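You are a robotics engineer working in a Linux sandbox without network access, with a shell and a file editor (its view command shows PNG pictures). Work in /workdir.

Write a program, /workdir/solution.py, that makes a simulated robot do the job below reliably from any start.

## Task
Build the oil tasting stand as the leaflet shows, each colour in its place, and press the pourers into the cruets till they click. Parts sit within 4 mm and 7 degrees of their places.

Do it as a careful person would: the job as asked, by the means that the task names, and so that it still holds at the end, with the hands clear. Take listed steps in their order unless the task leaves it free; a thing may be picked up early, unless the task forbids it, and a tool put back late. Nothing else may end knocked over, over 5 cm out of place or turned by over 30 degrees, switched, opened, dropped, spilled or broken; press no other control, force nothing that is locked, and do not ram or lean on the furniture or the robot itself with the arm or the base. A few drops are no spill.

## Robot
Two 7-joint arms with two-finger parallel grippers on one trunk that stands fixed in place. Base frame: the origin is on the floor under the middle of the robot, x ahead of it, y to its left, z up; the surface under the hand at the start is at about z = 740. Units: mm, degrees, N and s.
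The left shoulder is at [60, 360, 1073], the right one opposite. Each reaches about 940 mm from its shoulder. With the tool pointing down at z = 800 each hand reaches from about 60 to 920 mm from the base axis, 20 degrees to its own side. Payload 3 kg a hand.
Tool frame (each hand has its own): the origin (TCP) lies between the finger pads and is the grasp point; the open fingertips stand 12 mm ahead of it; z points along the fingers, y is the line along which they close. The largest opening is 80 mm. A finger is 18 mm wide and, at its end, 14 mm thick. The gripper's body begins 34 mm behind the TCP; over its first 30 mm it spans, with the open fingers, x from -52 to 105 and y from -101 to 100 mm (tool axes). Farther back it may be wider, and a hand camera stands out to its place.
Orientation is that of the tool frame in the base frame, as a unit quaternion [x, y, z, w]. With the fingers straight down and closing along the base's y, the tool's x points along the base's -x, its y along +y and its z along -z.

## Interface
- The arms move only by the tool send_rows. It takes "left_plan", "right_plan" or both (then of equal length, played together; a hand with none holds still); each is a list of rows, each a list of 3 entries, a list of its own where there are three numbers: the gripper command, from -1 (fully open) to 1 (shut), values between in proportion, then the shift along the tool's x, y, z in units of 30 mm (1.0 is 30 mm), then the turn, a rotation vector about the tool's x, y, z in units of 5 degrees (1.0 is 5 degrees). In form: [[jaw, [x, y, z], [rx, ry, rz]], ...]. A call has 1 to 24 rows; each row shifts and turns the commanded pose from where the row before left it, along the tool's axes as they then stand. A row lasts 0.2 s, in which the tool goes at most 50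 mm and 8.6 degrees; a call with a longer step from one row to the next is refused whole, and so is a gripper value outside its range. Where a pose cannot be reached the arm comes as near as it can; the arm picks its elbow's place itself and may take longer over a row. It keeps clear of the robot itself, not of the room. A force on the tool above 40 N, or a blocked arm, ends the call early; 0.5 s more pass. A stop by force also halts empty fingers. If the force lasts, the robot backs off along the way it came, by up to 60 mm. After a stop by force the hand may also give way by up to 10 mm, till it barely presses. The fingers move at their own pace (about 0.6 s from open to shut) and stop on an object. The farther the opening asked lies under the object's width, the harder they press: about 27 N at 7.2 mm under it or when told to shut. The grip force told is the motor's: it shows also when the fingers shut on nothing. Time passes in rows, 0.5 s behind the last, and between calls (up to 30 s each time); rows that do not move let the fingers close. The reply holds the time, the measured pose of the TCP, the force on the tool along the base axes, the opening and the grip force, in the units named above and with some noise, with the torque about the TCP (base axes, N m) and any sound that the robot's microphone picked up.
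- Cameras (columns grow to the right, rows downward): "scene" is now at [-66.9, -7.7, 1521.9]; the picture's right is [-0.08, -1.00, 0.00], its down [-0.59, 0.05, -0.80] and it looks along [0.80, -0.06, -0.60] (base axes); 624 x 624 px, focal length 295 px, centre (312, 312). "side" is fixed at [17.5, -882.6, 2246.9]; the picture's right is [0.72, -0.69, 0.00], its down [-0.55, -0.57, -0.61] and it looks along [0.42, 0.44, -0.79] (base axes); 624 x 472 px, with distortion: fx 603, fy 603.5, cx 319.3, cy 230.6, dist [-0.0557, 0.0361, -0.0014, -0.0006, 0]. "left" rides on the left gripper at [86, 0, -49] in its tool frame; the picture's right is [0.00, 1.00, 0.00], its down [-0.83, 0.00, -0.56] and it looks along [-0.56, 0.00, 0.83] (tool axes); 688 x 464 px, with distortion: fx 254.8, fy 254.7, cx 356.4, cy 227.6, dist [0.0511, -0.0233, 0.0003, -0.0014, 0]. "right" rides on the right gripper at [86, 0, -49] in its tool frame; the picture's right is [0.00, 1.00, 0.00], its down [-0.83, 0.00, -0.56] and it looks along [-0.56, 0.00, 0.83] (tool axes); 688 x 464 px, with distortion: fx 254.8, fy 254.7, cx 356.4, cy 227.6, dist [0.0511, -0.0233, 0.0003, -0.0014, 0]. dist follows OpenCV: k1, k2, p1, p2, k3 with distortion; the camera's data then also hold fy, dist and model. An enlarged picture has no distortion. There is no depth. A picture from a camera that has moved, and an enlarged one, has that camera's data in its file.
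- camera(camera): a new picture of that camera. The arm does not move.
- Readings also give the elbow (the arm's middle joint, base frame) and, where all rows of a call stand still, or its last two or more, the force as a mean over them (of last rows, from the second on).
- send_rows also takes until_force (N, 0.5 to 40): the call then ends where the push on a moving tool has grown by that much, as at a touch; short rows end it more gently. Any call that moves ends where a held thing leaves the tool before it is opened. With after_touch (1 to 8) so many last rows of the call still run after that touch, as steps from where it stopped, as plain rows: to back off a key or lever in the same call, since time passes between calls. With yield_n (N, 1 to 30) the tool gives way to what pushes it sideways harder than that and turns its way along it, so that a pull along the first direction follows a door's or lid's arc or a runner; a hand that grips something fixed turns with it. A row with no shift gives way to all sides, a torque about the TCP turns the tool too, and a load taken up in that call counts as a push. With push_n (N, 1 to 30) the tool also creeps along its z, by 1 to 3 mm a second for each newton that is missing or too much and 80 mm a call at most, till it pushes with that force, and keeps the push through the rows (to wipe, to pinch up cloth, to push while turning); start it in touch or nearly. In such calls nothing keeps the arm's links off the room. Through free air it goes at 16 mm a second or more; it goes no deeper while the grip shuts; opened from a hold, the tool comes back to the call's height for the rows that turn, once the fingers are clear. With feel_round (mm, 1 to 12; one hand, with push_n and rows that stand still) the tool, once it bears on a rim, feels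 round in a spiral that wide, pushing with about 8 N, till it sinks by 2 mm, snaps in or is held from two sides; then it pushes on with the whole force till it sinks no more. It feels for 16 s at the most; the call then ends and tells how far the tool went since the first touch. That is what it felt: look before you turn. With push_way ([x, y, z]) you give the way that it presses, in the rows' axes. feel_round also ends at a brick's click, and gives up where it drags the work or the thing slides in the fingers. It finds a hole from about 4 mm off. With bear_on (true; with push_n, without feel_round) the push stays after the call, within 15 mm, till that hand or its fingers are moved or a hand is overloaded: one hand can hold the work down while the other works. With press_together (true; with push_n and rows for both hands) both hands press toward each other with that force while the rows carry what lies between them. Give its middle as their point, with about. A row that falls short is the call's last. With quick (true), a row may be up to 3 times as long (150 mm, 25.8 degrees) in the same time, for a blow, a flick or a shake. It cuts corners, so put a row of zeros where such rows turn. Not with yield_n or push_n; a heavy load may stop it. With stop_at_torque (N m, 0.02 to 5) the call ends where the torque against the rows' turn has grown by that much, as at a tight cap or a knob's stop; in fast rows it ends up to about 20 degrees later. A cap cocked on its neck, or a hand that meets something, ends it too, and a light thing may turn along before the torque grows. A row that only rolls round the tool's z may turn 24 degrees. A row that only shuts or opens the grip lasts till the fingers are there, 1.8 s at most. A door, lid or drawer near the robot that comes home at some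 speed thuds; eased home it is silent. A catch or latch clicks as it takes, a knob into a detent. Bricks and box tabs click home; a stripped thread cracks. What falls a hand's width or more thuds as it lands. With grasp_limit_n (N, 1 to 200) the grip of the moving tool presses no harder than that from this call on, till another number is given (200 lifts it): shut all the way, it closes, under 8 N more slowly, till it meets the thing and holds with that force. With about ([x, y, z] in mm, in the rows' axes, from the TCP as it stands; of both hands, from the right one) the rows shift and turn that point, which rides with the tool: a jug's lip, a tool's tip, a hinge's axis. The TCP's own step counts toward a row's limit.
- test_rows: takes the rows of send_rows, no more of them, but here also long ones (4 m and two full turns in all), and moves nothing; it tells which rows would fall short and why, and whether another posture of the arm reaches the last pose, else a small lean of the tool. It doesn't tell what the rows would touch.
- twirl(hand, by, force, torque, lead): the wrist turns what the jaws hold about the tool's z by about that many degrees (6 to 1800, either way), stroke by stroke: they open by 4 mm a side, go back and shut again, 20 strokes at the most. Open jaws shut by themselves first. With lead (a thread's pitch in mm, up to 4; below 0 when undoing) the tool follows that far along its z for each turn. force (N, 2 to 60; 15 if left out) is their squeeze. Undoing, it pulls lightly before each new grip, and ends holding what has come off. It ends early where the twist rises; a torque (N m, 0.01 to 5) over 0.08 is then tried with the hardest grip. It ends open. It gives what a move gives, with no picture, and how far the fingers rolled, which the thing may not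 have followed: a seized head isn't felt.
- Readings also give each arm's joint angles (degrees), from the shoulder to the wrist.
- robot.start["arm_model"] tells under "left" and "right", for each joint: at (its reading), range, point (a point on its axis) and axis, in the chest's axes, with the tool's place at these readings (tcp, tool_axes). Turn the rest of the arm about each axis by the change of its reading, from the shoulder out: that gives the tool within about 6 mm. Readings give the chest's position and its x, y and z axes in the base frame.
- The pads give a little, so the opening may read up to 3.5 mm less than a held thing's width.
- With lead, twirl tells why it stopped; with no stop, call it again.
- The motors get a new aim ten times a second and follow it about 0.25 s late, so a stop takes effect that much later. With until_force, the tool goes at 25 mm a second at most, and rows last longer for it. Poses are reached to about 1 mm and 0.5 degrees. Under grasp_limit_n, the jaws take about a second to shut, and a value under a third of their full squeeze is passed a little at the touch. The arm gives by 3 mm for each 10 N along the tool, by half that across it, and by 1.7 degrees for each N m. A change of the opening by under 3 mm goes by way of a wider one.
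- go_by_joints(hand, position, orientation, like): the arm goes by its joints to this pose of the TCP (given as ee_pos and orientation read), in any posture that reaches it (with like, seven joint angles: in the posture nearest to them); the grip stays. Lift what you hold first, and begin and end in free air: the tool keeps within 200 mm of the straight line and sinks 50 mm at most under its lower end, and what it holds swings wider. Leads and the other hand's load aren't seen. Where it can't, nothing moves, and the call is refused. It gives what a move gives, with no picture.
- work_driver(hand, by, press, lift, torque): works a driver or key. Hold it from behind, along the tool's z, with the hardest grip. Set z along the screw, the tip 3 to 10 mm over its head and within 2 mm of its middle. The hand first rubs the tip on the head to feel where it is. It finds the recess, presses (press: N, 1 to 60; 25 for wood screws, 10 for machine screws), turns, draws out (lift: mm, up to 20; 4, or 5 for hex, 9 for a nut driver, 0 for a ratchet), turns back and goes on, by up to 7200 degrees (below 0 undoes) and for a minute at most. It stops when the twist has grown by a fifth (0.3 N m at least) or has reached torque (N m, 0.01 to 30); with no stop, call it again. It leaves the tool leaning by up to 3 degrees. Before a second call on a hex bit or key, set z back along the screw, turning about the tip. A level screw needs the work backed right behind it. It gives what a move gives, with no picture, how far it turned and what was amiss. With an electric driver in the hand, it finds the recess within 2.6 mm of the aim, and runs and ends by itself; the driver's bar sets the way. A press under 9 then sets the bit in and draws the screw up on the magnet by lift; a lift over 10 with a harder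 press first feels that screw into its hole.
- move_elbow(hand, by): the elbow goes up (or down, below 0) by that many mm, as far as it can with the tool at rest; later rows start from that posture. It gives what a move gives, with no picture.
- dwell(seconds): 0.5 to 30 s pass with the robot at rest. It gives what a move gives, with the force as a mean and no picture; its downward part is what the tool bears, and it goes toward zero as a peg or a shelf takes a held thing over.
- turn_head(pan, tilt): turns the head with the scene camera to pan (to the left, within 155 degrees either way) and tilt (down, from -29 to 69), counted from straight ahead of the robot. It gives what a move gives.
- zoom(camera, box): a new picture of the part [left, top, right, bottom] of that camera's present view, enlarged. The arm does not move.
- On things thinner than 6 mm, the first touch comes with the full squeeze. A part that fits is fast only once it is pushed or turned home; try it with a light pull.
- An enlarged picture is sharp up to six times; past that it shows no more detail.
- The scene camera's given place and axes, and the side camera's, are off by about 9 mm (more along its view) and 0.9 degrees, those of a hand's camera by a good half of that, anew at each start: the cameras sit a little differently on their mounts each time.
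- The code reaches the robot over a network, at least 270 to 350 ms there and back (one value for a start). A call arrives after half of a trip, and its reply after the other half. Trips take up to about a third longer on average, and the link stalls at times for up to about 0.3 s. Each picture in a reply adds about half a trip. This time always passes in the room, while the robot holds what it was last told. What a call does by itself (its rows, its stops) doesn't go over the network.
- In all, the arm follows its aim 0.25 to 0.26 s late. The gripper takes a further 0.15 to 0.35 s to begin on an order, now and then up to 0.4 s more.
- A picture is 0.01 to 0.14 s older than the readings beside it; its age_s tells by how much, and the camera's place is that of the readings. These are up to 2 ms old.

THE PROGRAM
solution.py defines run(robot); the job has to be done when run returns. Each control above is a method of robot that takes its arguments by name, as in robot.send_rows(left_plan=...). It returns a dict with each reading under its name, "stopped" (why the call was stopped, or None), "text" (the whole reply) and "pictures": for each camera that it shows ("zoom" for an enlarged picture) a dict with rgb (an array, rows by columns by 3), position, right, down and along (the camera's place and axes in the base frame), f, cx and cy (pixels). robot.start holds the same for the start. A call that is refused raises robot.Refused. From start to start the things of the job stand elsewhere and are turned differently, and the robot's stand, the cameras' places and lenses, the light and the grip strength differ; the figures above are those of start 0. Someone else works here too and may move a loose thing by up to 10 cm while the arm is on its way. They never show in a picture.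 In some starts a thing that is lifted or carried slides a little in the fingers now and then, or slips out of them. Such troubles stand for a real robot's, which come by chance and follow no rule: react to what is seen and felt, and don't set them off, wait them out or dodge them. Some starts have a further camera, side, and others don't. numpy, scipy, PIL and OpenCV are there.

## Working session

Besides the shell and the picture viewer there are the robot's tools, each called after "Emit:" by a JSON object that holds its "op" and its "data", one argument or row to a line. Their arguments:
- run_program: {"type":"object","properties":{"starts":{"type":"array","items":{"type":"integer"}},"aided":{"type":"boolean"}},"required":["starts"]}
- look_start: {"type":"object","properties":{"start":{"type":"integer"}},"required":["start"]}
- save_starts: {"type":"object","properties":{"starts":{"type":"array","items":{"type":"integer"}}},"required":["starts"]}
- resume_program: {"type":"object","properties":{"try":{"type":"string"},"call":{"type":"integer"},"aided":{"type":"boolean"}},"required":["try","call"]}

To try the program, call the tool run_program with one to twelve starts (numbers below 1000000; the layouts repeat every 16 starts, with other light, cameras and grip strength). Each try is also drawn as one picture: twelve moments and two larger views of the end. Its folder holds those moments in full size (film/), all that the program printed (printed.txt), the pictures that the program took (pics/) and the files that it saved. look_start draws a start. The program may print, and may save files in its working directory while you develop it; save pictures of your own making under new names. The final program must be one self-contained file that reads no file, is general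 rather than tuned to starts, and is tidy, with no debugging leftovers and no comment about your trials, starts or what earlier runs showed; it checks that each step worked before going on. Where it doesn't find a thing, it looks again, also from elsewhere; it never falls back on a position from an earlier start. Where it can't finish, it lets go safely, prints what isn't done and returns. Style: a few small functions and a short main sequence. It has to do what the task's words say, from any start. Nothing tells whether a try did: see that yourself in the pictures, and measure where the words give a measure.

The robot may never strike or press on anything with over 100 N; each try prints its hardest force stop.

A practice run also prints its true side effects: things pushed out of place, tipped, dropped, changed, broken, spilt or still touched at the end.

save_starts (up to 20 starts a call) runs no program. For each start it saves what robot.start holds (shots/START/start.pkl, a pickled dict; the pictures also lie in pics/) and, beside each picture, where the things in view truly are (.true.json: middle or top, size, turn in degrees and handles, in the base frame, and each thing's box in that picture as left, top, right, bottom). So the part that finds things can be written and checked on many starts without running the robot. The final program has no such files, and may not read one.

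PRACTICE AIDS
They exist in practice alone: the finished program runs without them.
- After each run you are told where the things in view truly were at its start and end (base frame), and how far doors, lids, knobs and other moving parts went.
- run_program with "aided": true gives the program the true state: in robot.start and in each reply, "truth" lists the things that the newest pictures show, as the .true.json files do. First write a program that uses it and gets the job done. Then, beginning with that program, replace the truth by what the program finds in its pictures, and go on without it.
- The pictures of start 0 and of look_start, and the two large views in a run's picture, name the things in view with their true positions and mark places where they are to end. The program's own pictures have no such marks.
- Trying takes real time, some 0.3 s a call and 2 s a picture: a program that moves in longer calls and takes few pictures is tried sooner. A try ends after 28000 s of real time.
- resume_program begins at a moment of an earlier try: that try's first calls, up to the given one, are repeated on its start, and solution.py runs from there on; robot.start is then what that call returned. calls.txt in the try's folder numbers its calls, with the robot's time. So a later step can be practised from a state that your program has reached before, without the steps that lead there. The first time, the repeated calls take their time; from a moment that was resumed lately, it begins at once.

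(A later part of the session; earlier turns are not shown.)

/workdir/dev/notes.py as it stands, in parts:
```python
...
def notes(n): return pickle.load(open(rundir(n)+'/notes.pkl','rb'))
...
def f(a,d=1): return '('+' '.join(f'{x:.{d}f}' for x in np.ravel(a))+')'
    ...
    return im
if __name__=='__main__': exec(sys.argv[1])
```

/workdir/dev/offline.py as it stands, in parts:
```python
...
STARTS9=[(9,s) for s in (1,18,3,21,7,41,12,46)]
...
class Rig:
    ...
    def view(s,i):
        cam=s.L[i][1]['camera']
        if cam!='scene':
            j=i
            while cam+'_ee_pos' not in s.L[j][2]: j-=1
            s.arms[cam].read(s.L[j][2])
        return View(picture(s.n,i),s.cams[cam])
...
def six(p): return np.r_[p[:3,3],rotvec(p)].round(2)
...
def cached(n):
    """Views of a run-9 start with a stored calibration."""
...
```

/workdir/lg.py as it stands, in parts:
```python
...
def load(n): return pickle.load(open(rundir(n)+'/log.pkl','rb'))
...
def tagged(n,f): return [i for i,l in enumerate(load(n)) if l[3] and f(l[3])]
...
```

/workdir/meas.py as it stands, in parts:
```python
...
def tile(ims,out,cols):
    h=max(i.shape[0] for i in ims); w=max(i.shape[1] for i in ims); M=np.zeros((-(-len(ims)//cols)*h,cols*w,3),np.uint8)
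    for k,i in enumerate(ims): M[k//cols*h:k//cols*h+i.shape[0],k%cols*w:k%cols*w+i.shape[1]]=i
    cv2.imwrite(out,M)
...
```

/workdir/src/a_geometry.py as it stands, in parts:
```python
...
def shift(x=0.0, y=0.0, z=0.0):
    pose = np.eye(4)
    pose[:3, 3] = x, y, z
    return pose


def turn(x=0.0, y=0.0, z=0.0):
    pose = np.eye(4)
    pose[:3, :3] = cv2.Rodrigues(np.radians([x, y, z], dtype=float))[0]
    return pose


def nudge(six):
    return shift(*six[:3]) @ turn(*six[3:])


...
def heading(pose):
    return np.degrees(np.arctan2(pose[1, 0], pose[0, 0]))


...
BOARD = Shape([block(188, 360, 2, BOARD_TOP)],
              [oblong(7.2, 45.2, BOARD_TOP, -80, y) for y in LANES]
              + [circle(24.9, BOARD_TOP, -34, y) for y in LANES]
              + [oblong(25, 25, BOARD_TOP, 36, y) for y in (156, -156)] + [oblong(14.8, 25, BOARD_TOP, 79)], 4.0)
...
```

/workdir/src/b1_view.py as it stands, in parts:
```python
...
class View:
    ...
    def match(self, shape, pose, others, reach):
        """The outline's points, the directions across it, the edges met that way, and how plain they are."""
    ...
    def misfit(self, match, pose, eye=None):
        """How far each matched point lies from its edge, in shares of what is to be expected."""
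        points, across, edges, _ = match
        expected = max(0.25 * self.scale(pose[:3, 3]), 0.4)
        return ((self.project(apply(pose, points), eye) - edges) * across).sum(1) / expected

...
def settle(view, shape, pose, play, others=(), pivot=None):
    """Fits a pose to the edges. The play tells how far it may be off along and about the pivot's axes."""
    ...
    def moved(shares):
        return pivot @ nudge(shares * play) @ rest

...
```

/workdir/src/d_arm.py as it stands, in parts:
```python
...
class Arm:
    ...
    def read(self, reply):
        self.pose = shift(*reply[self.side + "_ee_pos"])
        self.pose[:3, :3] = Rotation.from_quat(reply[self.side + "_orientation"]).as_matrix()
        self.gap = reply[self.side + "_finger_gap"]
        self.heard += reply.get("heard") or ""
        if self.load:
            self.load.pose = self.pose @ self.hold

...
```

View /workdir/v/a.png

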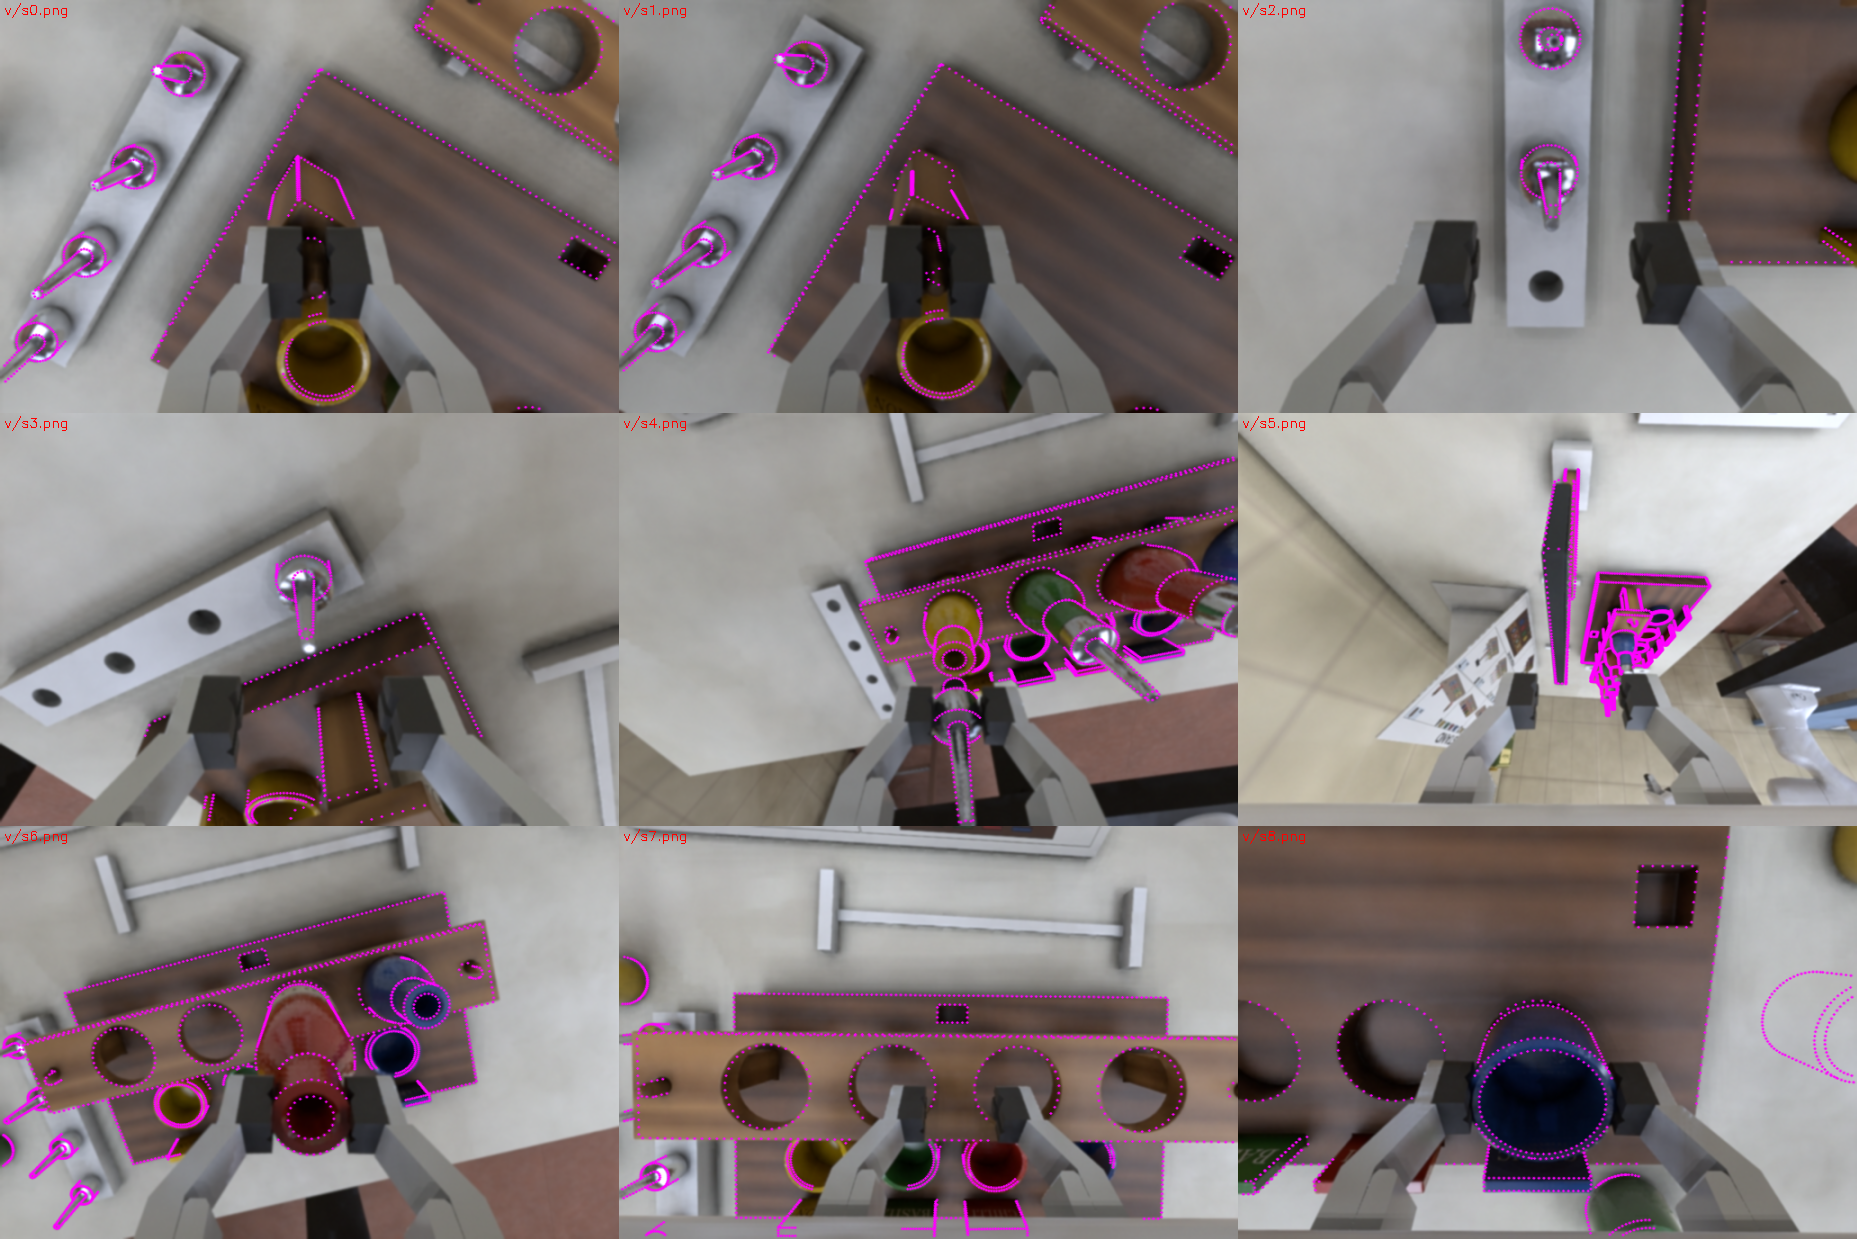

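```bash
cd /workdir && cat >> dev/notes.py <<'E'
E
python3 - <<'E'
p='/workdir/dev/notes.py'; s=open(p).read()
s=s.replace("if __name__=='__main__'",'''def moved(n):
    """Loose things whose true place changed on the table."""
    seen=[]
    for i,l in enumerate(load(n)):
        for t in l[2].get('truth',[]) if l[0] in('zoom','start','camera') else []:
            c=np.array(t['centre']); onboard=610<c[0]<830 and -240<c[1]<140
            if t['foot_top_z'][0]<755 and not onboard and not any(nm==t['name'] and np.linalg.norm(c-p)<3 for nm,p in seen):
                seen.append((t['name'],c))
                if i>36: print('  new at',i,t['name'],c,'tilt',t['tilt'],'| plans',[(e['call'],e['name']) for e in notes(n) if e['tag']=='plan' and e['call']<=i][-2:])
if __name__=='__main__\'''')
open(p,'w').write(s)
E
export OMP_NUM_THREADS=1 OPENBLAS_NUM_THREADS=1; python3 dev/notes.py "
for s in (0,17,35,52): print(s); moved((10,s))
n=(10,17); tell(n,50,130,name='red'); c=[e['call'] for e in notes(n) if e['tag']=='trouble']; calls(n,c[0]-6,c[0]+1); print(load(n)[c[0]][2]['text'][-300:])
n=(10,35); c=[e['call'] for e in notes(n) if e['tag']=='trouble']; tell(n,c[0]-8,c[0]); calls(n,c[0]-2,c[0])
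n=(10,52); c=[e['call'] for e in notes(n) if e['tag']=='trouble']; tell(n,c[0]-8,c[1])
" | cut -c1-220
```

```text
0
  new at 58 dipping dish [ 786. -320.  755.] tilt 0 | plans [(38, 'blue tile'), (55, 'red tile')]
  new at 146 dipping dish [ 788. -316.  755.] tilt 0 | plans [(107, 'blue dish'), (136, 'red dish')]
17
35
52
52 pre red tile (0.70) d(-1.0 -0.3 0.0) r(0.0 0.0 -1.6) vsT(0.3 -0.5 -1.4) 
54 down red tile  d(0.0 -0.2 -0.4) r(0.3 -0.4 0.2) 
51 send_ {} r n=3 [791.9, -466.2, 816.3] F[0.17, -0.09, 0.14] g53.6  
52 zoom {'camera': 'right', 'box': [169, 183, 536, 430]} 
53 send_ {} r n=3 [790.4, -465.7, 808.6] F[-0.16, -0.1, 0.1] g53.6  
54 send_ {'until_force': 6} r n=6 [790.3, -465.7, 784.1] F[-0.2, -0.3, 0.1] g53.6  
55 send_ {} r n=1 [790.3, -465.8, 784.3] F[0.21, 0.12, -0.07] g43.7  
56 send_ {} r n=5 [791.6, -465.6, 816.1] F[0.3, -0.7, -0.4] g43.5  
57 send_ {} r n=24 [639.6, -84.6, 813.8] F[-0.7, 0.0, -0.8] g0.0 stopped in row 24 (right hand): the held thing left the tool; the comm 
58 send_ {} r n=1 [639.5, -84.7, 814.0] F[-0.07, 0.07, -0.02] g52.1  
]
right joints allow a turn about the tool's z of: [210.0, -120.0]
chest position: [0.1, -0.1, 1073.1]
chest axes: [[1.0, 0.0, 0.0], [0.0, 1.0, 0.0], [0.0, 0.0, 1.0]]
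head pan, tilt: [-3.1, 38.0]
stopped in row 24 (right hand): the held thing left the tool; the commanded pose is now the measured one
184 after oak post (0.87) d(0.7 2.8 0.0) r(0.0 0.0 -0.2) vsT(0.6 0.4 -2.5) 
184 plan oak post (6.87)(839 215 738) left (0, 0, 67) 0 [ -0. -10.  -0.] 0
188 pre oak post (0.74) d(-2.9 -0.4 0.0) r(0.0 0.0 -0.8) vsT(-1.1 1.3 -2.5) 
190 down oak post  d(0.1 0.1 -0.7) r(-0.3 0.2 0.1) 
191 trouble None  the fingers did not close on the oak post
189 send_ {} l n=3 [837.1, 213.9, 845.9] F[-0.43, -0.17, -0.31] g27.7  
190 send_ {'until_force': 6} l n=7 [836.0, 214.4, 817.2] F[0.3, -0.2, -0.2] g27.7  
191 send_ {} l n=1 [836.0, 214.6, 817.1] F[-0.12, 0.41, -0.13] g22.6  
206 lowered oak rail  d(0.1 -0.0 2.1) r(-0.0 -0.1 -0.1) 
207 yield oak rail  d(0.2 -0.0 2.0) r(-0.0 -0.0 -0.1) 
210 after oak rail (0.48) d(-0.2 0.7 0.0) r(0.0 0.0 -0.1) vsT(-1.0 1.6 -3.7) 
210 plan blue cruet (0.50)(755 387 738) left (0, 0, 97) 0 [  5. -35.  15.] -45
214 pre blue cruet (0.29) d(1.3 -0.8 0.0) r(0.0 0.0 0.0) vsT(-1.4 1.1 -1.7) 
214 trouble None  the blue cruet is not where it was
224 plan blue cruet (0.50)(755 387 738) left (0, 0, 97) 0 [  5. -35.  15.] -45
227 pre blue cruet (0.32) d(2.1 -1.1 0.0) r(0.0 0.0 0.0) vsT(-0.9 0.8 -1.7) 
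229 down blue cruet  d(0.3 -0.5 0.0) r(0.1 -0.3 -0.0) 
234 hold blue cruet (0.49 0.52) d(-0.3 1.2 -0.2) r(0.3 0.5 -0.0) vsT(0.3 0.8 3.0) 
234 host oak rail (0.47) d(0.5 -4.3 0.0) r(0.0 0.0 0.0) 
236 hold blue cruet (0.44 0.56) d(-3.0 0.3 -10.7) r(-0.5 0.9 -0.0) vsT(-2.2 1.3 -7.8) 
236 host oak rail (0.48) d(0.2 -0.5 0.0) r(0.0 0.0 -0.1) 
238 hold blue cruet (0.58 0.48) d(-0.7 1.3 0.4) r(0.5 0.4 0.0) vsT(-2.2 3.6 -7.3) tilt1 
238 host oak rail (0.50) d(-0.0 -0.0 0.0) r(0.0 0.0 0.0) 
241 aim blue cruet  d(0.3 0.5 62.7) r(-0.1 0.2 0.1) 
242 lowered blue cruet  d(0.0 0.2 55.7) r(-0.0 0.3 0.0) 
243 yield blue cruet  d(-0.2 -0.8 55.4) r(-0.6 0.6 -0.0) 
246 hold blue cruet (0.59 0.59) d(-0.1 0.4 0.1) r(0.2 0.2 -0.0) vsT(-2.5 2.4 -7.4) tilt1 
246 host oak rail (0.48) d(-0.0 -1.1 0.0) r(0.0 0.0 -0.0) 
249 aim blue cruet  d(-0.2 -0.1 62.1) r(0.0 0.1 0.0) 
250 lowered blue cruet  d(-0.2 -0.6 55.9) r(0.0 0.1 0.0) 
251 yield blue cruet  d(0.3 -1.1 55.4) r(-0.8 0.4 -0.5) 
254 hold blue cruet (0.58 0.57) d(0.2 -0.8 -0.3) r(-0.5 -0.2 -0.0) vsT(-2.3 1.7 -7.5) tilt1 
254 host oak rail (0.47) d(0.1 -2.3 0.0) r(0.0 0.0 -0.0) 
257 aim blue cruet  d(0.2 0.9 62.5) r(-0.0 -0.2 0.1) 
258 lowered blue cruet  d(-0.1 0.5 55.8) r(0.0 -0.1 0.1) 
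259 yield blue cruet  d(-0.5 0.2 55.6) r(-0.4 0.2 0.1) 
260 trouble None  the blue cruet does not go in
```

```bash
cd /workdir && cat > dev/t_small.py <<'E'
from notes import *
def meas(r,s):
    p=shift(*r[s+'_ee_pos']); p[:3,:3]=Rotation.from_quat(r[s+'_orientation']).as_matrix(); return p
rows=[]
for s0 in (0,17,35,52):
    n=(10,s0); L=load(n); last=L[0][2]; prev=None
    aims={e['call'] for e in notes(n) if e['tag']=='aim'}
    for i,(c,kw,r,tag) in enumerate(L):
        if c!='send_rows': continue
        s='left' if 'left_plan' in kw else 'right'; m0=meas(last,s); cmd=m0
        for j,t,w in kw[s+'_plan']: cmd=cmd@shift(*np.array(t)*30)@turn(*np.array(w)*5)
        m=meas(r,s); last=r
        if i in aims or i+1 in aims or i+2 in aims: rows.append((s0,i,s[0],2 if i in aims else 1 if i+1 in aims else 0,(cmd-m0)[:3,3],(m-m0)[:3,3]))
for r in rows[:36]: print(r[:4],f(r[4]),f(r[5]))
for k in(0,1,2):
    C=np.array([r[4] for r in rows if r[3]==k]); M=np.array([r[5] for r in rows if r[3]==k])
    print(k,len(C),'rms cmd',C.std(0),'rms err',(M-C).std(0),'mean err',(M-C).mean(0),'gain',(M*C).sum(0)/(C*C).sum(0))
E
export OMP_NUM_THREADS=1 OPENBLAS_NUM_THREADS=1; python3 dev/t_small.py; cat dev/t_dims.py
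```

```text
(0, 49, 'r', 0) (1.1 -0.1 -2.4) (1.9 0.3 -2.3)
(0, 50, 'r', 1) (-0.7 -0.3 -2.1) (-1.1 -1.0 -1.9)
(0, 51, 'r', 2) (0.4 0.7 -2.2) (1.3 1.0 -3.3)
(0, 67, 'r', 0) (-0.4 -0.7 -2.8) (0.0 -1.3 -2.9)
(0, 68, 'r', 1) (-0.4 1.0 -1.9) (-0.3 0.8 -2.1)
(0, 69, 'r', 2) (-0.1 0.1 -1.8) (-0.1 0.0 -1.9)
(0, 84, 'r', 0) (-0.8 -1.1 -2.5) (-0.4 -1.4 -2.6)
(0, 85, 'r', 1) (-0.2 0.4 -1.9) (-0.8 0.2 -1.2)
(0, 86, 'r', 2) (0.6 0.2 -2.7) (1.0 -0.2 -1.9)
(0, 101, 'r', 0) (-1.2 -0.2 -4.9) (-0.9 -0.1 -6.4)
(0, 102, 'r', 1) (-0.1 0.0 -0.5) (-0.2 0.9 -0.9)
(0, 103, 'r', 2) (0.1 -0.9 -1.6) (0.2 0.1 -1.3)
(0, 119, 'r', 0) (1.7 -1.8 -0.0) (2.5 -1.3 0.1)
(0, 120, 'r', 1) (-0.7 -0.4 -2.1) (-0.9 0.0 -2.1)
(0, 121, 'r', 2) (0.2 -0.4 -2.0) (0.0 -0.9 -3.2)
(0, 129, 'r', 0) (-1.4 -0.3 -2.5) (-1.7 0.0 -2.0)
(0, 130, 'r', 1) (0.4 -0.3 -2.5) (0.1 -0.1 -2.6)
(0, 131, 'r', 2) (0.3 -0.2 -1.9) (-0.1 0.1 -1.5)
(0, 167, 'r', 0) (0.5 1.3 -2.3) (0.2 0.9 -2.1)
(0, 168, 'r', 1) (0.3 0.5 -2.2) (0.0 0.3 -2.0)
(0, 169, 'r', 2) (0.3 0.2 -2.2) (1.0 -1.4 -2.2)
(0, 175, 'r', 0) (1.0 -0.4 -3.4) (1.3 -0.3 -3.3)
(0, 176, 'r', 1) (-0.3 -0.1 -2.1) (0.0 0.2 -1.2)
(0, 177, 'r', 2) (-0.3 -0.3 -2.9) (0.3 -0.2 -3.7)
(0, 191, 'r', 0) (-0.3 0.2 -1.3) (-0.2 0.1 -1.1)
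(0, 192, 'r', 1) (-0.0 0.0 -2.2) (-0.2 0.2 -2.4)
(0, 193, 'r', 2) (0.2 -0.2 -1.8) (0.0 -0.3 -1.0)
(0, 210, 'r', 0) (0.6 1.0 -1.9) (0.9 0.9 -2.2)
(0, 211, 'r', 1) (-0.2 0.1 -1.6) (0.3 0.2 -1.9)
(0, 212, 'r', 2) (-0.5 -0.1 -1.7) (-1.0 -0.1 -2.1)
(0, 226, 'r', 0) (2.3 -1.1 -3.5) (2.7 -0.5 -4.0)
(0, 227, 'r', 1) (-0.3 -0.8 -1.5) (0.1 -1.6 -1.4)
(0, 228, 'r', 2) (-0.6 0.8 -2.1) (-1.3 0.7 -2.6)
(0, 244, 'l', 0) (-2.4 -0.4 -3.3) (-2.4 -0.5 -3.4)
(0, 245, 'l', 1) (-0.4 0.1 -1.9) (-0.9 1.2 -1.0)
(0, 246, 'l', 2) (0.5 -1.1 -2.9) (0.8 -1.6 -2.5)
0 54 rms cmd [1.39 1.05 2.22] rms err [0.43 0.43 0.47] mean err [ 0.08  0.01 -0.1 ] gain [1.03 1.08 1.03]
1 54 rms cmd [0.51 0.53 0.47] rms err [0.41 0.41 0.42] mean err [-0.01 -0.04  0.12] gain [1.16 1.22 0.95]
2 54 rms cmd [0.43 0.41 0.42] rms err [0.39 0.44 0.63] mean err [-0.05 -0.01  0.02] gain [1.23 0.98 1.  ]
from offline import *
from scipy.optimize import minimize
r=Rig(7); V=[r.view(i) for i in tagged(7,lambda t:t['tag']=='board')]
b=calibrate(V,shift(722,-47,742)); dz=b[2,3]-740
M=dict(
 tile=([6,44,40],lambda t,w,h:Shape([block(t,w,0,h)])),
 dish=([23,24,29,23,30,20.5],lambda a,b,c,d,e,f:Shape([turned((a,0),(b,1.5),(b,min(c,e-.1)),(d,e))],[circle(f,e)])),
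 post=([24,67,4,85],lambda w,h,r,t:Shape([block(w,w,0,h,.5),turned((r,h),(r,t-3.5),(r*.7,t-1),(1,t))])),
 cruet=([22,76,20,84,12,96,115,7],lambda a,b,c,d,e,f,g,h:Shape([turned((a-1,0),(a,1),(a,b),(c,d),(e,f)),turned((e,f),(e,g))],[circle(h,g)])),
 pourer=([11,12,4,2.3,44],lambda a,b,c,d,e:Shape([turned((a,0),(a,b)),turned((c,b),(d,e))],step=1.5)),
 rail=([58,344,23,4.8],lambda a,b,c,d:Shape([block(a,b,0,10)],[circle(c,10,0,y) for y in LANES]+[circle(d,10,0,y) for y in (156,-156)],4.)))
def fit(v,sh,p,others,free):
    for reach in(1.2,.8):
        m=v.match(sh,p,others,reach); s=least_squares(lambda s:np.r_[soften(v.misfit(m,p@nudge(s*free)),m[3]),s*.3],np.zeros(6),max_nfev=5).x; p=p@nudge(s*free)
    m=v.match(sh,p,others,1.); e=v.misfit(m,p)
    return p,(m[3]*np.exp(-(e/1.5)**2)).mean()
for kind in sys.argv[1:]:
    x0,make=M[kind]; D=[]
    for i in tagged(7,lambda t:t['tag'] in('pre','gripped') and t['kind']==kind)[:8]:
        tag=r.L[i][3]; v=r.view(i); T=r.L[i][2]['truth']
        if kind=='pourer': true=shift(*tag['pose'][:2,3],758)
        else:
            me=min((t for t in T if t['name']==tag['name']),key=lambda t:distance(tpose(t),tag['pose'])); true=tpose(me)
            if me['tilt']>1: continue
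        p=shift(z=dz)@true; others=[(Shape([block(60,60,0,12)]),p)] if kind=='tile' else []
        yaw=kind in('tile','post','rail')
        p=settle(v,make(*x0),p,(3,3,0,0,0,yaw),others); D.append((v,p,others,np.array([1,1,0,0,0,yaw])))
    f=lambda x:-np.mean([fit(v,sh,p,o,fr)[1] for sh in [make(*x)] for v,p,o,fr in D])
    x0=np.array(x0,float); res=minimize(f,x0,method='Nelder-Mead',options=dict(maxfev=160,initial_simplex=np.r_[[x0],x0-np.diag(np.where(x0>60,2,.7))]))
    print(kind,len(D),x0,round(f(x0),3),res.x,round(res.fun,3),flush=True)
```

```bash
cd /workdir && cat > dev/t_bias.py <<'E'
from offline import *
# residuals of each edge group of the board, in mm outward, with the board held at its true pose
def groups(p):
    g=np.full(len(p),'',object); top=p[:,2]>23.9
    g[top&(p[:,0]>93.9)]='far top'; g[top&(p[:,0]<-93.9)]='near top'; g[top&(np.abs(p[:,1])>179.9)]='side top'; g[~top]='low'
    inner=top&(g=='')
    g[inner&(p[:,0]<-70)]='slot'; g[inner&(p[:,0]>-70)&(p[:,0]<0)]='dish'; g[inner&(p[:,0]>0)]='hole'
    return g
for n in STARTS9[int(sys.argv[1])::2]:
    r=cached(n); V=[r.view(i) for i in tagged(n,lambda t:t['tag']=='board')]; b=r.board
    M=[v.match(BOARD,settle(v,BOARD,b,(1,1,1,.2,.2,.2)),(),.8) for v in V]; cams=[r.cams['left'],r.cams['right']]
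    def res(x,free,zfix):
        B=shift(x[0],x[1],740 if zfix else x[2])@turn(z=x[3]); out=[]
        for v,m in zip(V,M):
            k=cams.index(v.camera); p=m[0].copy(); g=groups(p); q=x[16:]*free
            p[g=='far top',0]+=q[0]; p[g=='near top',0]-=q[1]; p[:,1]+=np.sign(p[:,1])*q[2]*(g=='side top'); p[g=='low',2]+=q[3]
            p[g=='slot',0]+=q[4]; p[g=='hole',0]+=q[5]; p[:,1]*=1+q[6]/100*np.isin(g,['slot','dish','hole'])
            out.append(v.misfit((p,)+m[1:],B,v.given@nudge(x[4+6*k:10+6*k]))*m[3])
        return np.concatenate(out+[x[4:16]/np.tile([5,5,5,.5,.5,.5],2),x[16:]])
    x0=np.r_[b[:3,3],heading(b),six(cams[0].error),six(cams[1].error),np.zeros(7)]
    for free,zfix in((0,0),(0,1),(1,0),(1,1)):
        s=least_squares(res,x0,args=(free,zfix),loss='cauchy',max_nfev=25)
        print(n,free,zfix,round(s.cost),s.x[:4].round(2),s.x[16:].round(2) if free else s.x[4:16].round(1),flush=True)
E
export OMP_NUM_THREADS=1 OPENBLAS_NUM_THREADS=1; python3 dev/t_bias.py 0 > v/o0.txt 2>&1 & python3 dev/t_bias.py 1 > v/o1.txt 2>&1; wait; cat v/o0.txt v/o1.txt
```

```text
(9, 1) 0 0 821 [718.47 -50.32 738.69   0.1 ] [-3.5 -1.9  5.2  0.2 -0.   0.2 -5.3 -4.8 -2.5  0.3  0.  -0.1]
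(9, 1) 0 1 1060 [718.64 -50.3  675.86   0.03] [-3.8 -2.   4.   0.1  0.   0.4 -4.8 -5.1 -3.8  0.3 -0.  -0.1]
(9, 1) 1 0 788 [718.73 -50.32 738.58   0.1 ] [ 0.36  0.19  0.66 -0.8  -0.13  0.38  0.34]
(9, 1) 1 1 1036 [718.68 -50.3  743.99   0.02] [ 0.05 -0.15  0.14 -2.03 -0.08  0.21  0.05]
(9, 3) 0 0 828 [718.34 -50.2  739.    -0.03] [-1.  -0.4  2.6 -0.4  0.7 -0.  -1.9  8.8  5.8 -0.5 -0.2  0. ]
(9, 3) 0 1 995 [718.36 -50.2  700.85  -0.01] [-1.4 -0.5  1.7 -0.4  0.8  0.  -1.6  8.9  5.  -0.5 -0.3 -0.1]
(9, 3) 1 0 811 [718.42 -50.22 739.    -0.04] [ 0.23 -0.05  0.34  0.24 -0.03  0.3   0.16]
(9, 3) 1 1 959 [718.32 -50.22 716.02  -0.03] [ 0.05 -0.27  0.07 -0.64 -0.05  0.19  0.04]
(9, 7) 0 0 972 [719.3  -50.35 738.51   0.03] [ 0.8 -5.3  8.9  0.4 -0.7  0.5 -0.4  2.7 -1.1  0.  -0.3  0. ]
(9, 7) 0 1 1258 [719.53 -50.29 775.97  -0.06] [ 0.4 -5.5  7.5  0.4 -0.7  0.6  0.3  2.3 -2.7 -0.  -0.4  0. ]
(9, 7) 1 0 888 [719.71 -50.36 738.51   0.04] [ 0.84  0.14  1.17 -4.84 -0.31  0.72  0.61]
(9, 7) 1 1 1177 [719.64 -50.31 633.54  -0.05] [ 0.53 -0.18  0.63 -6.07 -0.27  0.53  0.34]
(9, 12) 0 0 834 [719.48 -50.57 737.99   0.06] [ 4.5 -5.3 -0.5  0.2  0.2  0.2 -1.3  3.7 -0.8  0.2  0.1 -0.5]
(9, 12) 0 1 1376 [ 719.87  -50.5  2017.62    0.05] [ 3.8 -5.9 -2.6  0.1  0.3  0.4 -0.5  3.1 -2.8  0.1 -0.  -0.6]
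(9, 12) 1 0 814 [719.51 -50.57 738.04   0.06] [ 0.32 -0.08  0.31 -1.6  -0.06  0.31  0.1 ]
(9, 12) 1 1 1254 [719.36 -50.56 719.5    0.02] [-0.28 -0.62 -0.77 -1.51  0.08 -0.05 -0.42]
(9, 18) 0 0 1022 [719.29 -50.84 738.36  -0.25] [-5.2 -0.3  1.2 -0.2 -0.6  0.1 -3.6 -0.6  9.3 -0.4 -0.1  0.4]
(9, 18) 0 1 1346 [719.52 -50.76 763.68  -0.13] [-6.  -1.  -0.6 -0.3 -0.5  0.1 -3.3 -0.7  7.8 -0.3 -0.1  0.2]
(9, 18) 1 0 994 [719.54 -50.85 738.32  -0.25] [ 0.48  0.09  0.72 -2.98 -0.22  0.5   0.36]
(9, 18) 1 1 1293 [719.46 -50.78 637.15  -0.18] [ 0.07 -0.25  0.03 -4.3  -0.24  0.17  0.04]
(9, 21) 0 0 688 [718.76 -50.06 738.65   0.14] [-2.2  5.1  7.1  0.3 -0.  -0.1  1.3  3.8  5.1 -0.   0.1  0.1]
(9, 21) 0 1 981 [718.92 -50.   790.82   0.08] [-2.6  5.   5.8  0.2 -0.   0.1  1.8  3.3  3.7 -0.1  0.   0. ]
(9, 21) 1 0 664 [718.88 -50.05 738.72   0.14] [ 0.28 -0.08  0.36 -2.11 -0.09  0.31  0.2 ]
(9, 21) 1 1 903 [718.8  -50.02 768.72   0.08] [-0.   -0.39 -0.12 -2.82 -0.01  0.15 -0.07]
(9, 41) 0 0 808 [718.57 -50.28 738.53   0.1 ] [-2.7 -1.5  4.7  0.2  0.8 -0.5 -1.7 -2.7  1.8 -0.1  0.1 -0.3]
(9, 41) 0 1 1135 [718.63 -50.35 754.98   0.03] [-3.1 -1.5  3.4  0.2  0.8 -0.4 -1.2 -2.9  0.4 -0.1 -0.  -0.3]
(9, 41) 1 0 797 [718.63 -50.28 738.53   0.1 ] [ 0.09 -0.02  0.19  0.36 -0.06  0.24  0.1 ]
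(9, 41) 1 1 1076 [718.48 -50.27 746.02   0.04] [-0.3  -0.39 -0.45 -0.16  0.   -0.   -0.26]
(9, 46) 0 0 746 [719.72 -50.59 738.08  -0.08] [ 2.8  1.   2.5  0.5 -0.5 -0.   5.1 -1.6  5.   0.2 -0.6 -0.2]
(9, 46) 0 1 1300 [720.03 -50.67 518.24   0.01] [ 2.2  0.2  0.6  0.4 -0.3  0.   5.7 -1.9  3.2  0.2 -0.7 -0.3]
(9, 46) 1 0 719 [719.74 -50.57 738.12  -0.07] [ 0.36 -0.1   0.29 -1.41 -0.08  0.34  0.16]
(9, 46) 1 1 1185 [719.57 -50.7  712.95  -0.05] [-0.16 -0.62 -0.62 -1.15  0.09  0.03 -0.33]
```

```bash
cd /workdir && ls && wc -l src/*.py dev/*.py && cat build.sh && cat src/a_geometry.py
```

```text
__pycache__
ba0.pkl
ba0.py
ba1.py
build.sh
colours.py
dev
dims.py
explib.py
lg.py
meas.py
montage.py
pics
plantest.py
runs
shots
showlog.py
solution.py
src
start0
v
  257 src/a_geometry.py
   32 src/b0_camera.py
  244 src/b1_view.py
   76 src/c_plan.py
   74 src/d_arm.py
  138 src/e_bench.py
  229 src/f_job.py
  174 dev/aided.py
   26 dev/colstats.py
   32 dev/exp1.py
   16 dev/exp2.py
   51 dev/notes.py
   57 dev/offline.py
   39 dev/record.py
   23 dev/t_bias.py
    8 dev/t_cal.py
   17 dev/t_cal2.py
   30 dev/t_dims.py
   16 dev/t_false.py
    4 dev/t_leaf.py
   13 dev/t_leaf2.py
   10 dev/t_mask.py
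   18 dev/t_parts.py
   51 dev/t_plan.py
   10 dev/t_sign.py
   17 dev/t_small.py
   17 dev/t_survey.py
   14 dev/t_track.py
 1693 total
#!/bin/sh
# dev build: program plus recorder
cd /workdir && cat src/*.py dev/record.py > solution.py && python3 -m py_compile solution.py && wc -l solution.py
"""Builds the oil tasting stand in the order of its leaflet. Lengths in mm, angles in degrees."""
import itertools
from collections import namedtuple
from dataclasses import dataclass

import cv2
import numpy as np
from scipy.optimize import least_squares
from scipy.spatial import ConvexHull
from scipy.spatial.distance import cdist
from scipy.spatial.transform import Rotation


class Trouble(Exception):
    """A step went wrong; the text says how."""


# ---------------------------------------------------------------- poses (4 x 4 matrices)

def shift(x=0.0, y=0.0, z=0.0):
    pose = np.eye(4)
    pose[:3, 3] = x, y, z
    return pose


def turn(x=0.0, y=0.0, z=0.0):
    pose = np.eye(4)
    pose[:3, :3] = cv2.Rodrigues(np.radians([x, y, z], dtype=float))[0]
    return pose


def nudge(six):
    return shift(*six[:3]) @ turn(*six[3:])


def inv(pose):
    return np.linalg.inv(pose)


def apply(pose, points):
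    return points @ pose[:3, :3].T + pose[:3, 3]


def rotvec(pose):
    return Rotation.from_matrix(pose[:3, :3]).as_rotvec(degrees=True)


def heading(pose):
    return np.degrees(np.arctan2(pose[1, 0], pose[0, 0]))


def lean(pose):
    return np.degrees(np.arccos(np.clip(pose[2, 2], -1, 1)))


def wrap(angle, period=360):
    return (angle + period / 2) % period - period / 2


def distance(a, b):
    return np.linalg.norm(a[:3, 3] - b[:3, 3])


def angle(a, b):
    return np.linalg.norm(rotvec(inv(a) @ b))


def at_height(pose, z):
    return shift(z=z - pose[2, 3]) @ pose


def upright(pose):
    return shift(*pose[:3, 3]) @ turn(z=heading(pose))


def between(a, b, step):
    """Evenly spaced poses from a (left out) to b."""
    spin = rotvec(inv(a) @ b)
    count = int(np.ceil(max(distance(a, b) / step, angle(a, b) / 7.5, 1)))
    return [shift(*(b - a)[:3, 3] * t) @ a @ turn(*spin * t) for t in np.arange(1, count + 1) / count]


def attitude(azimuth, pitch):
    """Fingers down, then pitched toward the azimuth; the camera rides on the far side."""
    return turn(z=azimuth) @ turn(y=-pitch) @ turn(x=180)


# ---------------------------------------------------------------- shapes
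# A solid is convex: a stack of level rings. A thing's origin is the middle of its foot,
# with x pointing away from the person who faces it.

def circle(radius, z, x=0.0, y=0.0):
    a = np.linspace(0, 2 * np.pi, 48, endpoint=False)
    return np.c_[x + radius * np.cos(a), y + radius * np.sin(a), np.full(len(a), z)]


def oblong(depth, width, z, x=0.0, y=0.0, bevel=0.01):
    a, b = depth / 2, width / 2
    half = [(a, bevel - b), (a, b - bevel), (a - bevel, b), (bevel - a, b)]
    return np.array([(x + s * u, y + s * v, z) for s in (1, -1) for u, v in half])


def turned(*profile, x=0.0):
    return np.array([circle(radius, z, x) for radius, z in profile])


def block(depth, width, low, high, bevel=0.01, x=0.0, y=0.0):
    return np.array([oblong(depth, width, z, x, y, bevel) for z in (low, high)])


def resample(ring, step):
    """Points at even steps round a closed polygon, and the side that each lies on."""
    sides = np.roll(ring, -1, 0) - ring
    lengths = np.linalg.norm(sides, axis=1)
    ends = np.cumsum(lengths)
    count = max(int(ends[-1] / step), 1)
    at = (np.arange(count) + 0.5) * ends[-1] / count
    side = np.minimum(np.searchsorted(ends, at), len(ring) - 1)
    share = 1 - (ends[side] - at) / np.maximum(lengths[side], 1e-9)
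    return side, share


def on_ring(ring, side, share):
    return ring[side] + share[:, None] * (ring[(side + 1) % len(ring)] - ring[side])


def unit(vectors):
    return vectors / np.maximum(np.linalg.norm(vectors, axis=-1, keepdims=True), 1e-9)


def box_distances(boxes, points):
    """How far each point lies from the nearest of the boxes; below 0 inside."""
    beyond = np.maximum(boxes[:, None, 0] - points, points - boxes[:, None, 1])
    return (np.linalg.norm(np.maximum(beyond, 0), axis=2) + np.minimum(beyond.max(2), 0)).min(0)


def edges_of(solid, step):
    """Points along a solid's edges, each with the edge's direction and the normals of its two faces."""
    along, rising = np.roll(solid, -1, 1) - solid, solid[1:] - solid[:-1]
    cap = np.broadcast_to((0.0, 0.0, 1.0), solid[:1].shape)
    faces = np.concatenate([-cap, unit(np.cross(along[1:] + along[:-1], rising)), cap])
    rows = []
    for level, ring in enumerate(solid):
        side, share = resample(ring, step)
        rows.append(np.stack([on_ring(ring, side, share), along[level, side], *faces[level:level + 2, side]], 1))
    for level, up in enumerate(rising):
        count = round(np.linalg.norm(up, axis=1).mean() / step)
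        rows += [np.stack([solid[level] + up * (k + 0.5) / count, up, faces[level + 1],
                           np.roll(faces[level + 1], 1, 0)], 1) for k in range(count)]
    return np.concatenate(rows)


class Shape:
    """Solids, and the rims of the holes in their top faces."""

    def __init__(self, solids, rims=(), step=2.0):
        self.corners = np.concatenate([solid.reshape(-1, 3) for solid in solids])
        self.height = self.corners[:, 2].max()
        self.boxes = np.array([(solid.min((0, 1)), solid.max((0, 1))) for solid in solids])
        self.hulls = [np.unique(ConvexHull(solid.reshape(-1, 3)).equations.round(3), axis=0) for solid in solids]
        self.edges = np.concatenate([edges_of(solid, step) for solid in solids]
                                    + [edges_of(rim[None], step) * [[1], [1], [0], [0]] for rim in rims])
        rings = [low + (high - low) * t for solid in solids for low, high in zip(solid, solid[1:])
                 for t in np.linspace(1, 0, int(np.abs(high - low).max() / 6) + 1, endpoint=False)]
        self.skin = np.concatenate([on_ring(ring, *resample(ring, 6)) for ring in rings])
        cloud = np.random.default_rng(0).uniform(self.corners.min(0), self.corners.max(0), (2000, 3))
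        inside = np.any([(cloud @ hull[:, :3].T + hull[:, 3] < -2).all(1) for hull in self.hulls], axis=0)
        self.core = cloud[inside][:40]

    def hides(self, eye, points, grown):
        """Which points this shape, grown by a margin, hides from the eye."""
        hidden = np.zeros(len(points), bool)
        for hull in self.hulls:
            start, end = hull[:, :3] @ eye + hull[:, 3] - grown, points @ hull[:, :3].T + hull[:, 3] - grown
            crossing = start / (start - end + 1e-12)
            enters, leaves = np.where(end < start, crossing, 0).max(1), np.where(end < start, 1, crossing).min(1)
            hidden |= np.maximum(enters, 0) < np.minimum(leaves, 1)
        return hidden

    def outline(self, eye):
        """The points on the edges that show to the eye, and the edges' directions."""
        points, along, one, other = self.edges.transpose(1, 0, 2)
        facing = [((eye - points) * normal).sum(1) >= 0 for normal in (one, other)]
        shown = np.flatnonzero((facing[0] != facing[1]) | (facing[0] & ((one * other).sum(1) < 0.75)))
        shown = shown[~self.hides(eye, points[shown], -0.3)]
        return points[shown], unit(along[shown])


# ---------------------------------------------------------------- the kit

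COLOURS = "yellow", "green", "red", "blue"
LANES = (102, 34, -34, -102)                # left to right, on the board
BOARD_TOP, SEAT_DEPTH = 24.0, 14.0
SEAT = BOARD_TOP - SEAT_DEPTH
BOARD = Shape([block(188, 360, 2, BOARD_TOP)],
              [oblong(7.2, 45.2, BOARD_TOP, -80, y) for y in LANES]
              + [circle(24.9, BOARD_TOP, -34, y) for y in LANES]
              + [oblong(25, 25, BOARD_TOP, 36, y) for y in (156, -156)] + [oblong(14.8, 25, BOARD_TOP, 79)], 4.0)
TILE = Shape([block(6, 43.1, 0, 40)])
DISH = Shape([turned((22.7, 0), (24.2, 1.5), (24.2, 28.3), (22.9, 29.4))], [circle(20.7, 29.4)])
POST = Shape([block(24, 24, 0, 64, 0.5), turned((4, 64), (4, 81), (2.8, 83.5), (1, 84.5))])
RAIL = Shape([block(57.2, 344, 0, 10)],
             [circle(23.3, 10, 0, y) for y in LANES] + [circle(4.8, 10, 0, y) for y in (156, -156)], 4.0)
CRUET = Shape([turned((20.7, 0), (21.7, 1), (21.7, 75), (19.6, 84.5), (12, 96)), turned((12, 96), (12, 115))],
              [circle(6.8, 115)])
POURER = Shape([turned((6, -13), (6, 0)), turned((11.1, 0), (11.1, 12.3)), turned((4.2, 12.3), (2.1, 44))], step=1.5)
SIGN = Shape([block(14, 24, 0, 177, 0.8), block(8, 130, 177, 221)], step=3.0)
# The leaflet leans back; its origin is under the middle of the row of discs in its plan of the stand.
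LEAFLET = Shape([np.array([oblong(4, 424, 0, -15, 101), oblong(4, 424, 264, 135, 101)])], step=50.0)
DISC_HEIGHT, DISC_SIZE, DISC_PITCH = 30.8, 17.0, 25.1

# A grip: the point that the fingertips' lowest edge comes to, the thing's width there, the opening on the way,
# the ways that the hand may face and pitch, how much is against it, and how far it tips the thing to reach it.
Grip = namedtuple("Grip", "at width opening azimuths pitches cost tip", defaults=(0, 0))
# A kind of part: its colour (None: that of its lane), the height at which it stands ready, in what rack, turned
# how (None: it is round), its grips, its seats on the board, what takes it in there, and how deep.
Kind = namedtuple("Kind", "name shape colour stands rack yaws grips seats host entry")
ANY_WAY, PITCHES = range(-180, 180, 15), range(0, 60, 5)


def seats(x, ys, z):
    return [shift(x, y, z) for y in ys]


BASE = Kind("board", BOARD, "walnut", 0, None, range(-21, 22, 3), [], [np.eye(4)], None, 0)
TILES = Kind("tile", TILE, None, 5, Shape([block(54, 58, -5, 12)]), range(-45, 46, 15),
             [Grip((0, 0, 19), 44, 58, [0], PITCHES), Grip((0, 0, 26), 44, 54, [0], PITCHES, 2)],
             seats(-80, LANES, SEAT), BASE, SEAT_DEPTH)
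DISHES = Kind("dish", DISH, None, 0, None, None, [Grip((0, 0, 17), 47, 66, ANY_WAY, PITCHES)],
              seats(-34, LANES, SEAT), BASE, SEAT_DEPTH)
POSTS = Kind("post", POST, "oak", 0, None, range(-45, 45, 10),
             [Grip((0, 0, 42), 24, 44, [0, 90, -90], PITCHES), Grip((0, 0, 67), 8, 28, ANY_WAY, PITCHES, 4)],
             seats(36, (156, -156), SEAT), BASE, SEAT_DEPTH)
RAILS = Kind("rail", RAIL, "oak", 12, None, range(-16, 17, 2),
             [Grip((0, 0, 1), 22, 44, [0], PITCHES), Grip((0, -68, 1), 22, 44, [0], PITCHES, 4)],
             seats(36, [0], SEAT + 64), BASE, 20)
CRUETS = Kind("cruet", CRUET, None, 0, None, None, [Grip((0, 0, 97), 24, 46, ANY_WAY, PITCHES)],
              seats(36, LANES, BOARD_TOP), RAILS, 60)
POURERS = Kind("pourer", POURER, "steel", 18, Shape([block(36, 36, -18, 0)]), None,
               [Grip((0, 0, 3), 22, 40, ANY_WAY, PITCHES)], seats(36, LANES, BOARD_TOP + 115), CRUETS, 13)
SIGNS = Kind("sign", SIGN, "oak", 5, Shape([block(44, 54, -5, 20)]), range(-45, 46, 15),
             [Grip((0, side * 10, 190), 8, 38, [side * 90], range(-25, 10, 5), 2 * tip, tip)
              for side in (1, -1) for tip in (0, 2, 3, 4)], seats(79, [0], SEAT), BASE, SEAT_DEPTH)
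STEPS = TILES, DISHES, POSTS, RAILS, CRUETS, POURERS, SIGNS


@dataclass(eq=False)
class Thing:
    """Something on the table. A part has a kind; once it is built in, it also has the number of its seat."""
    shape: Shape
    pose: np.ndarray = None
    colour: str = None
    kind: Kind = None
    seat: int = None

    def __str__(self):
        return f"{self.colour} {self.kind.name}"
```

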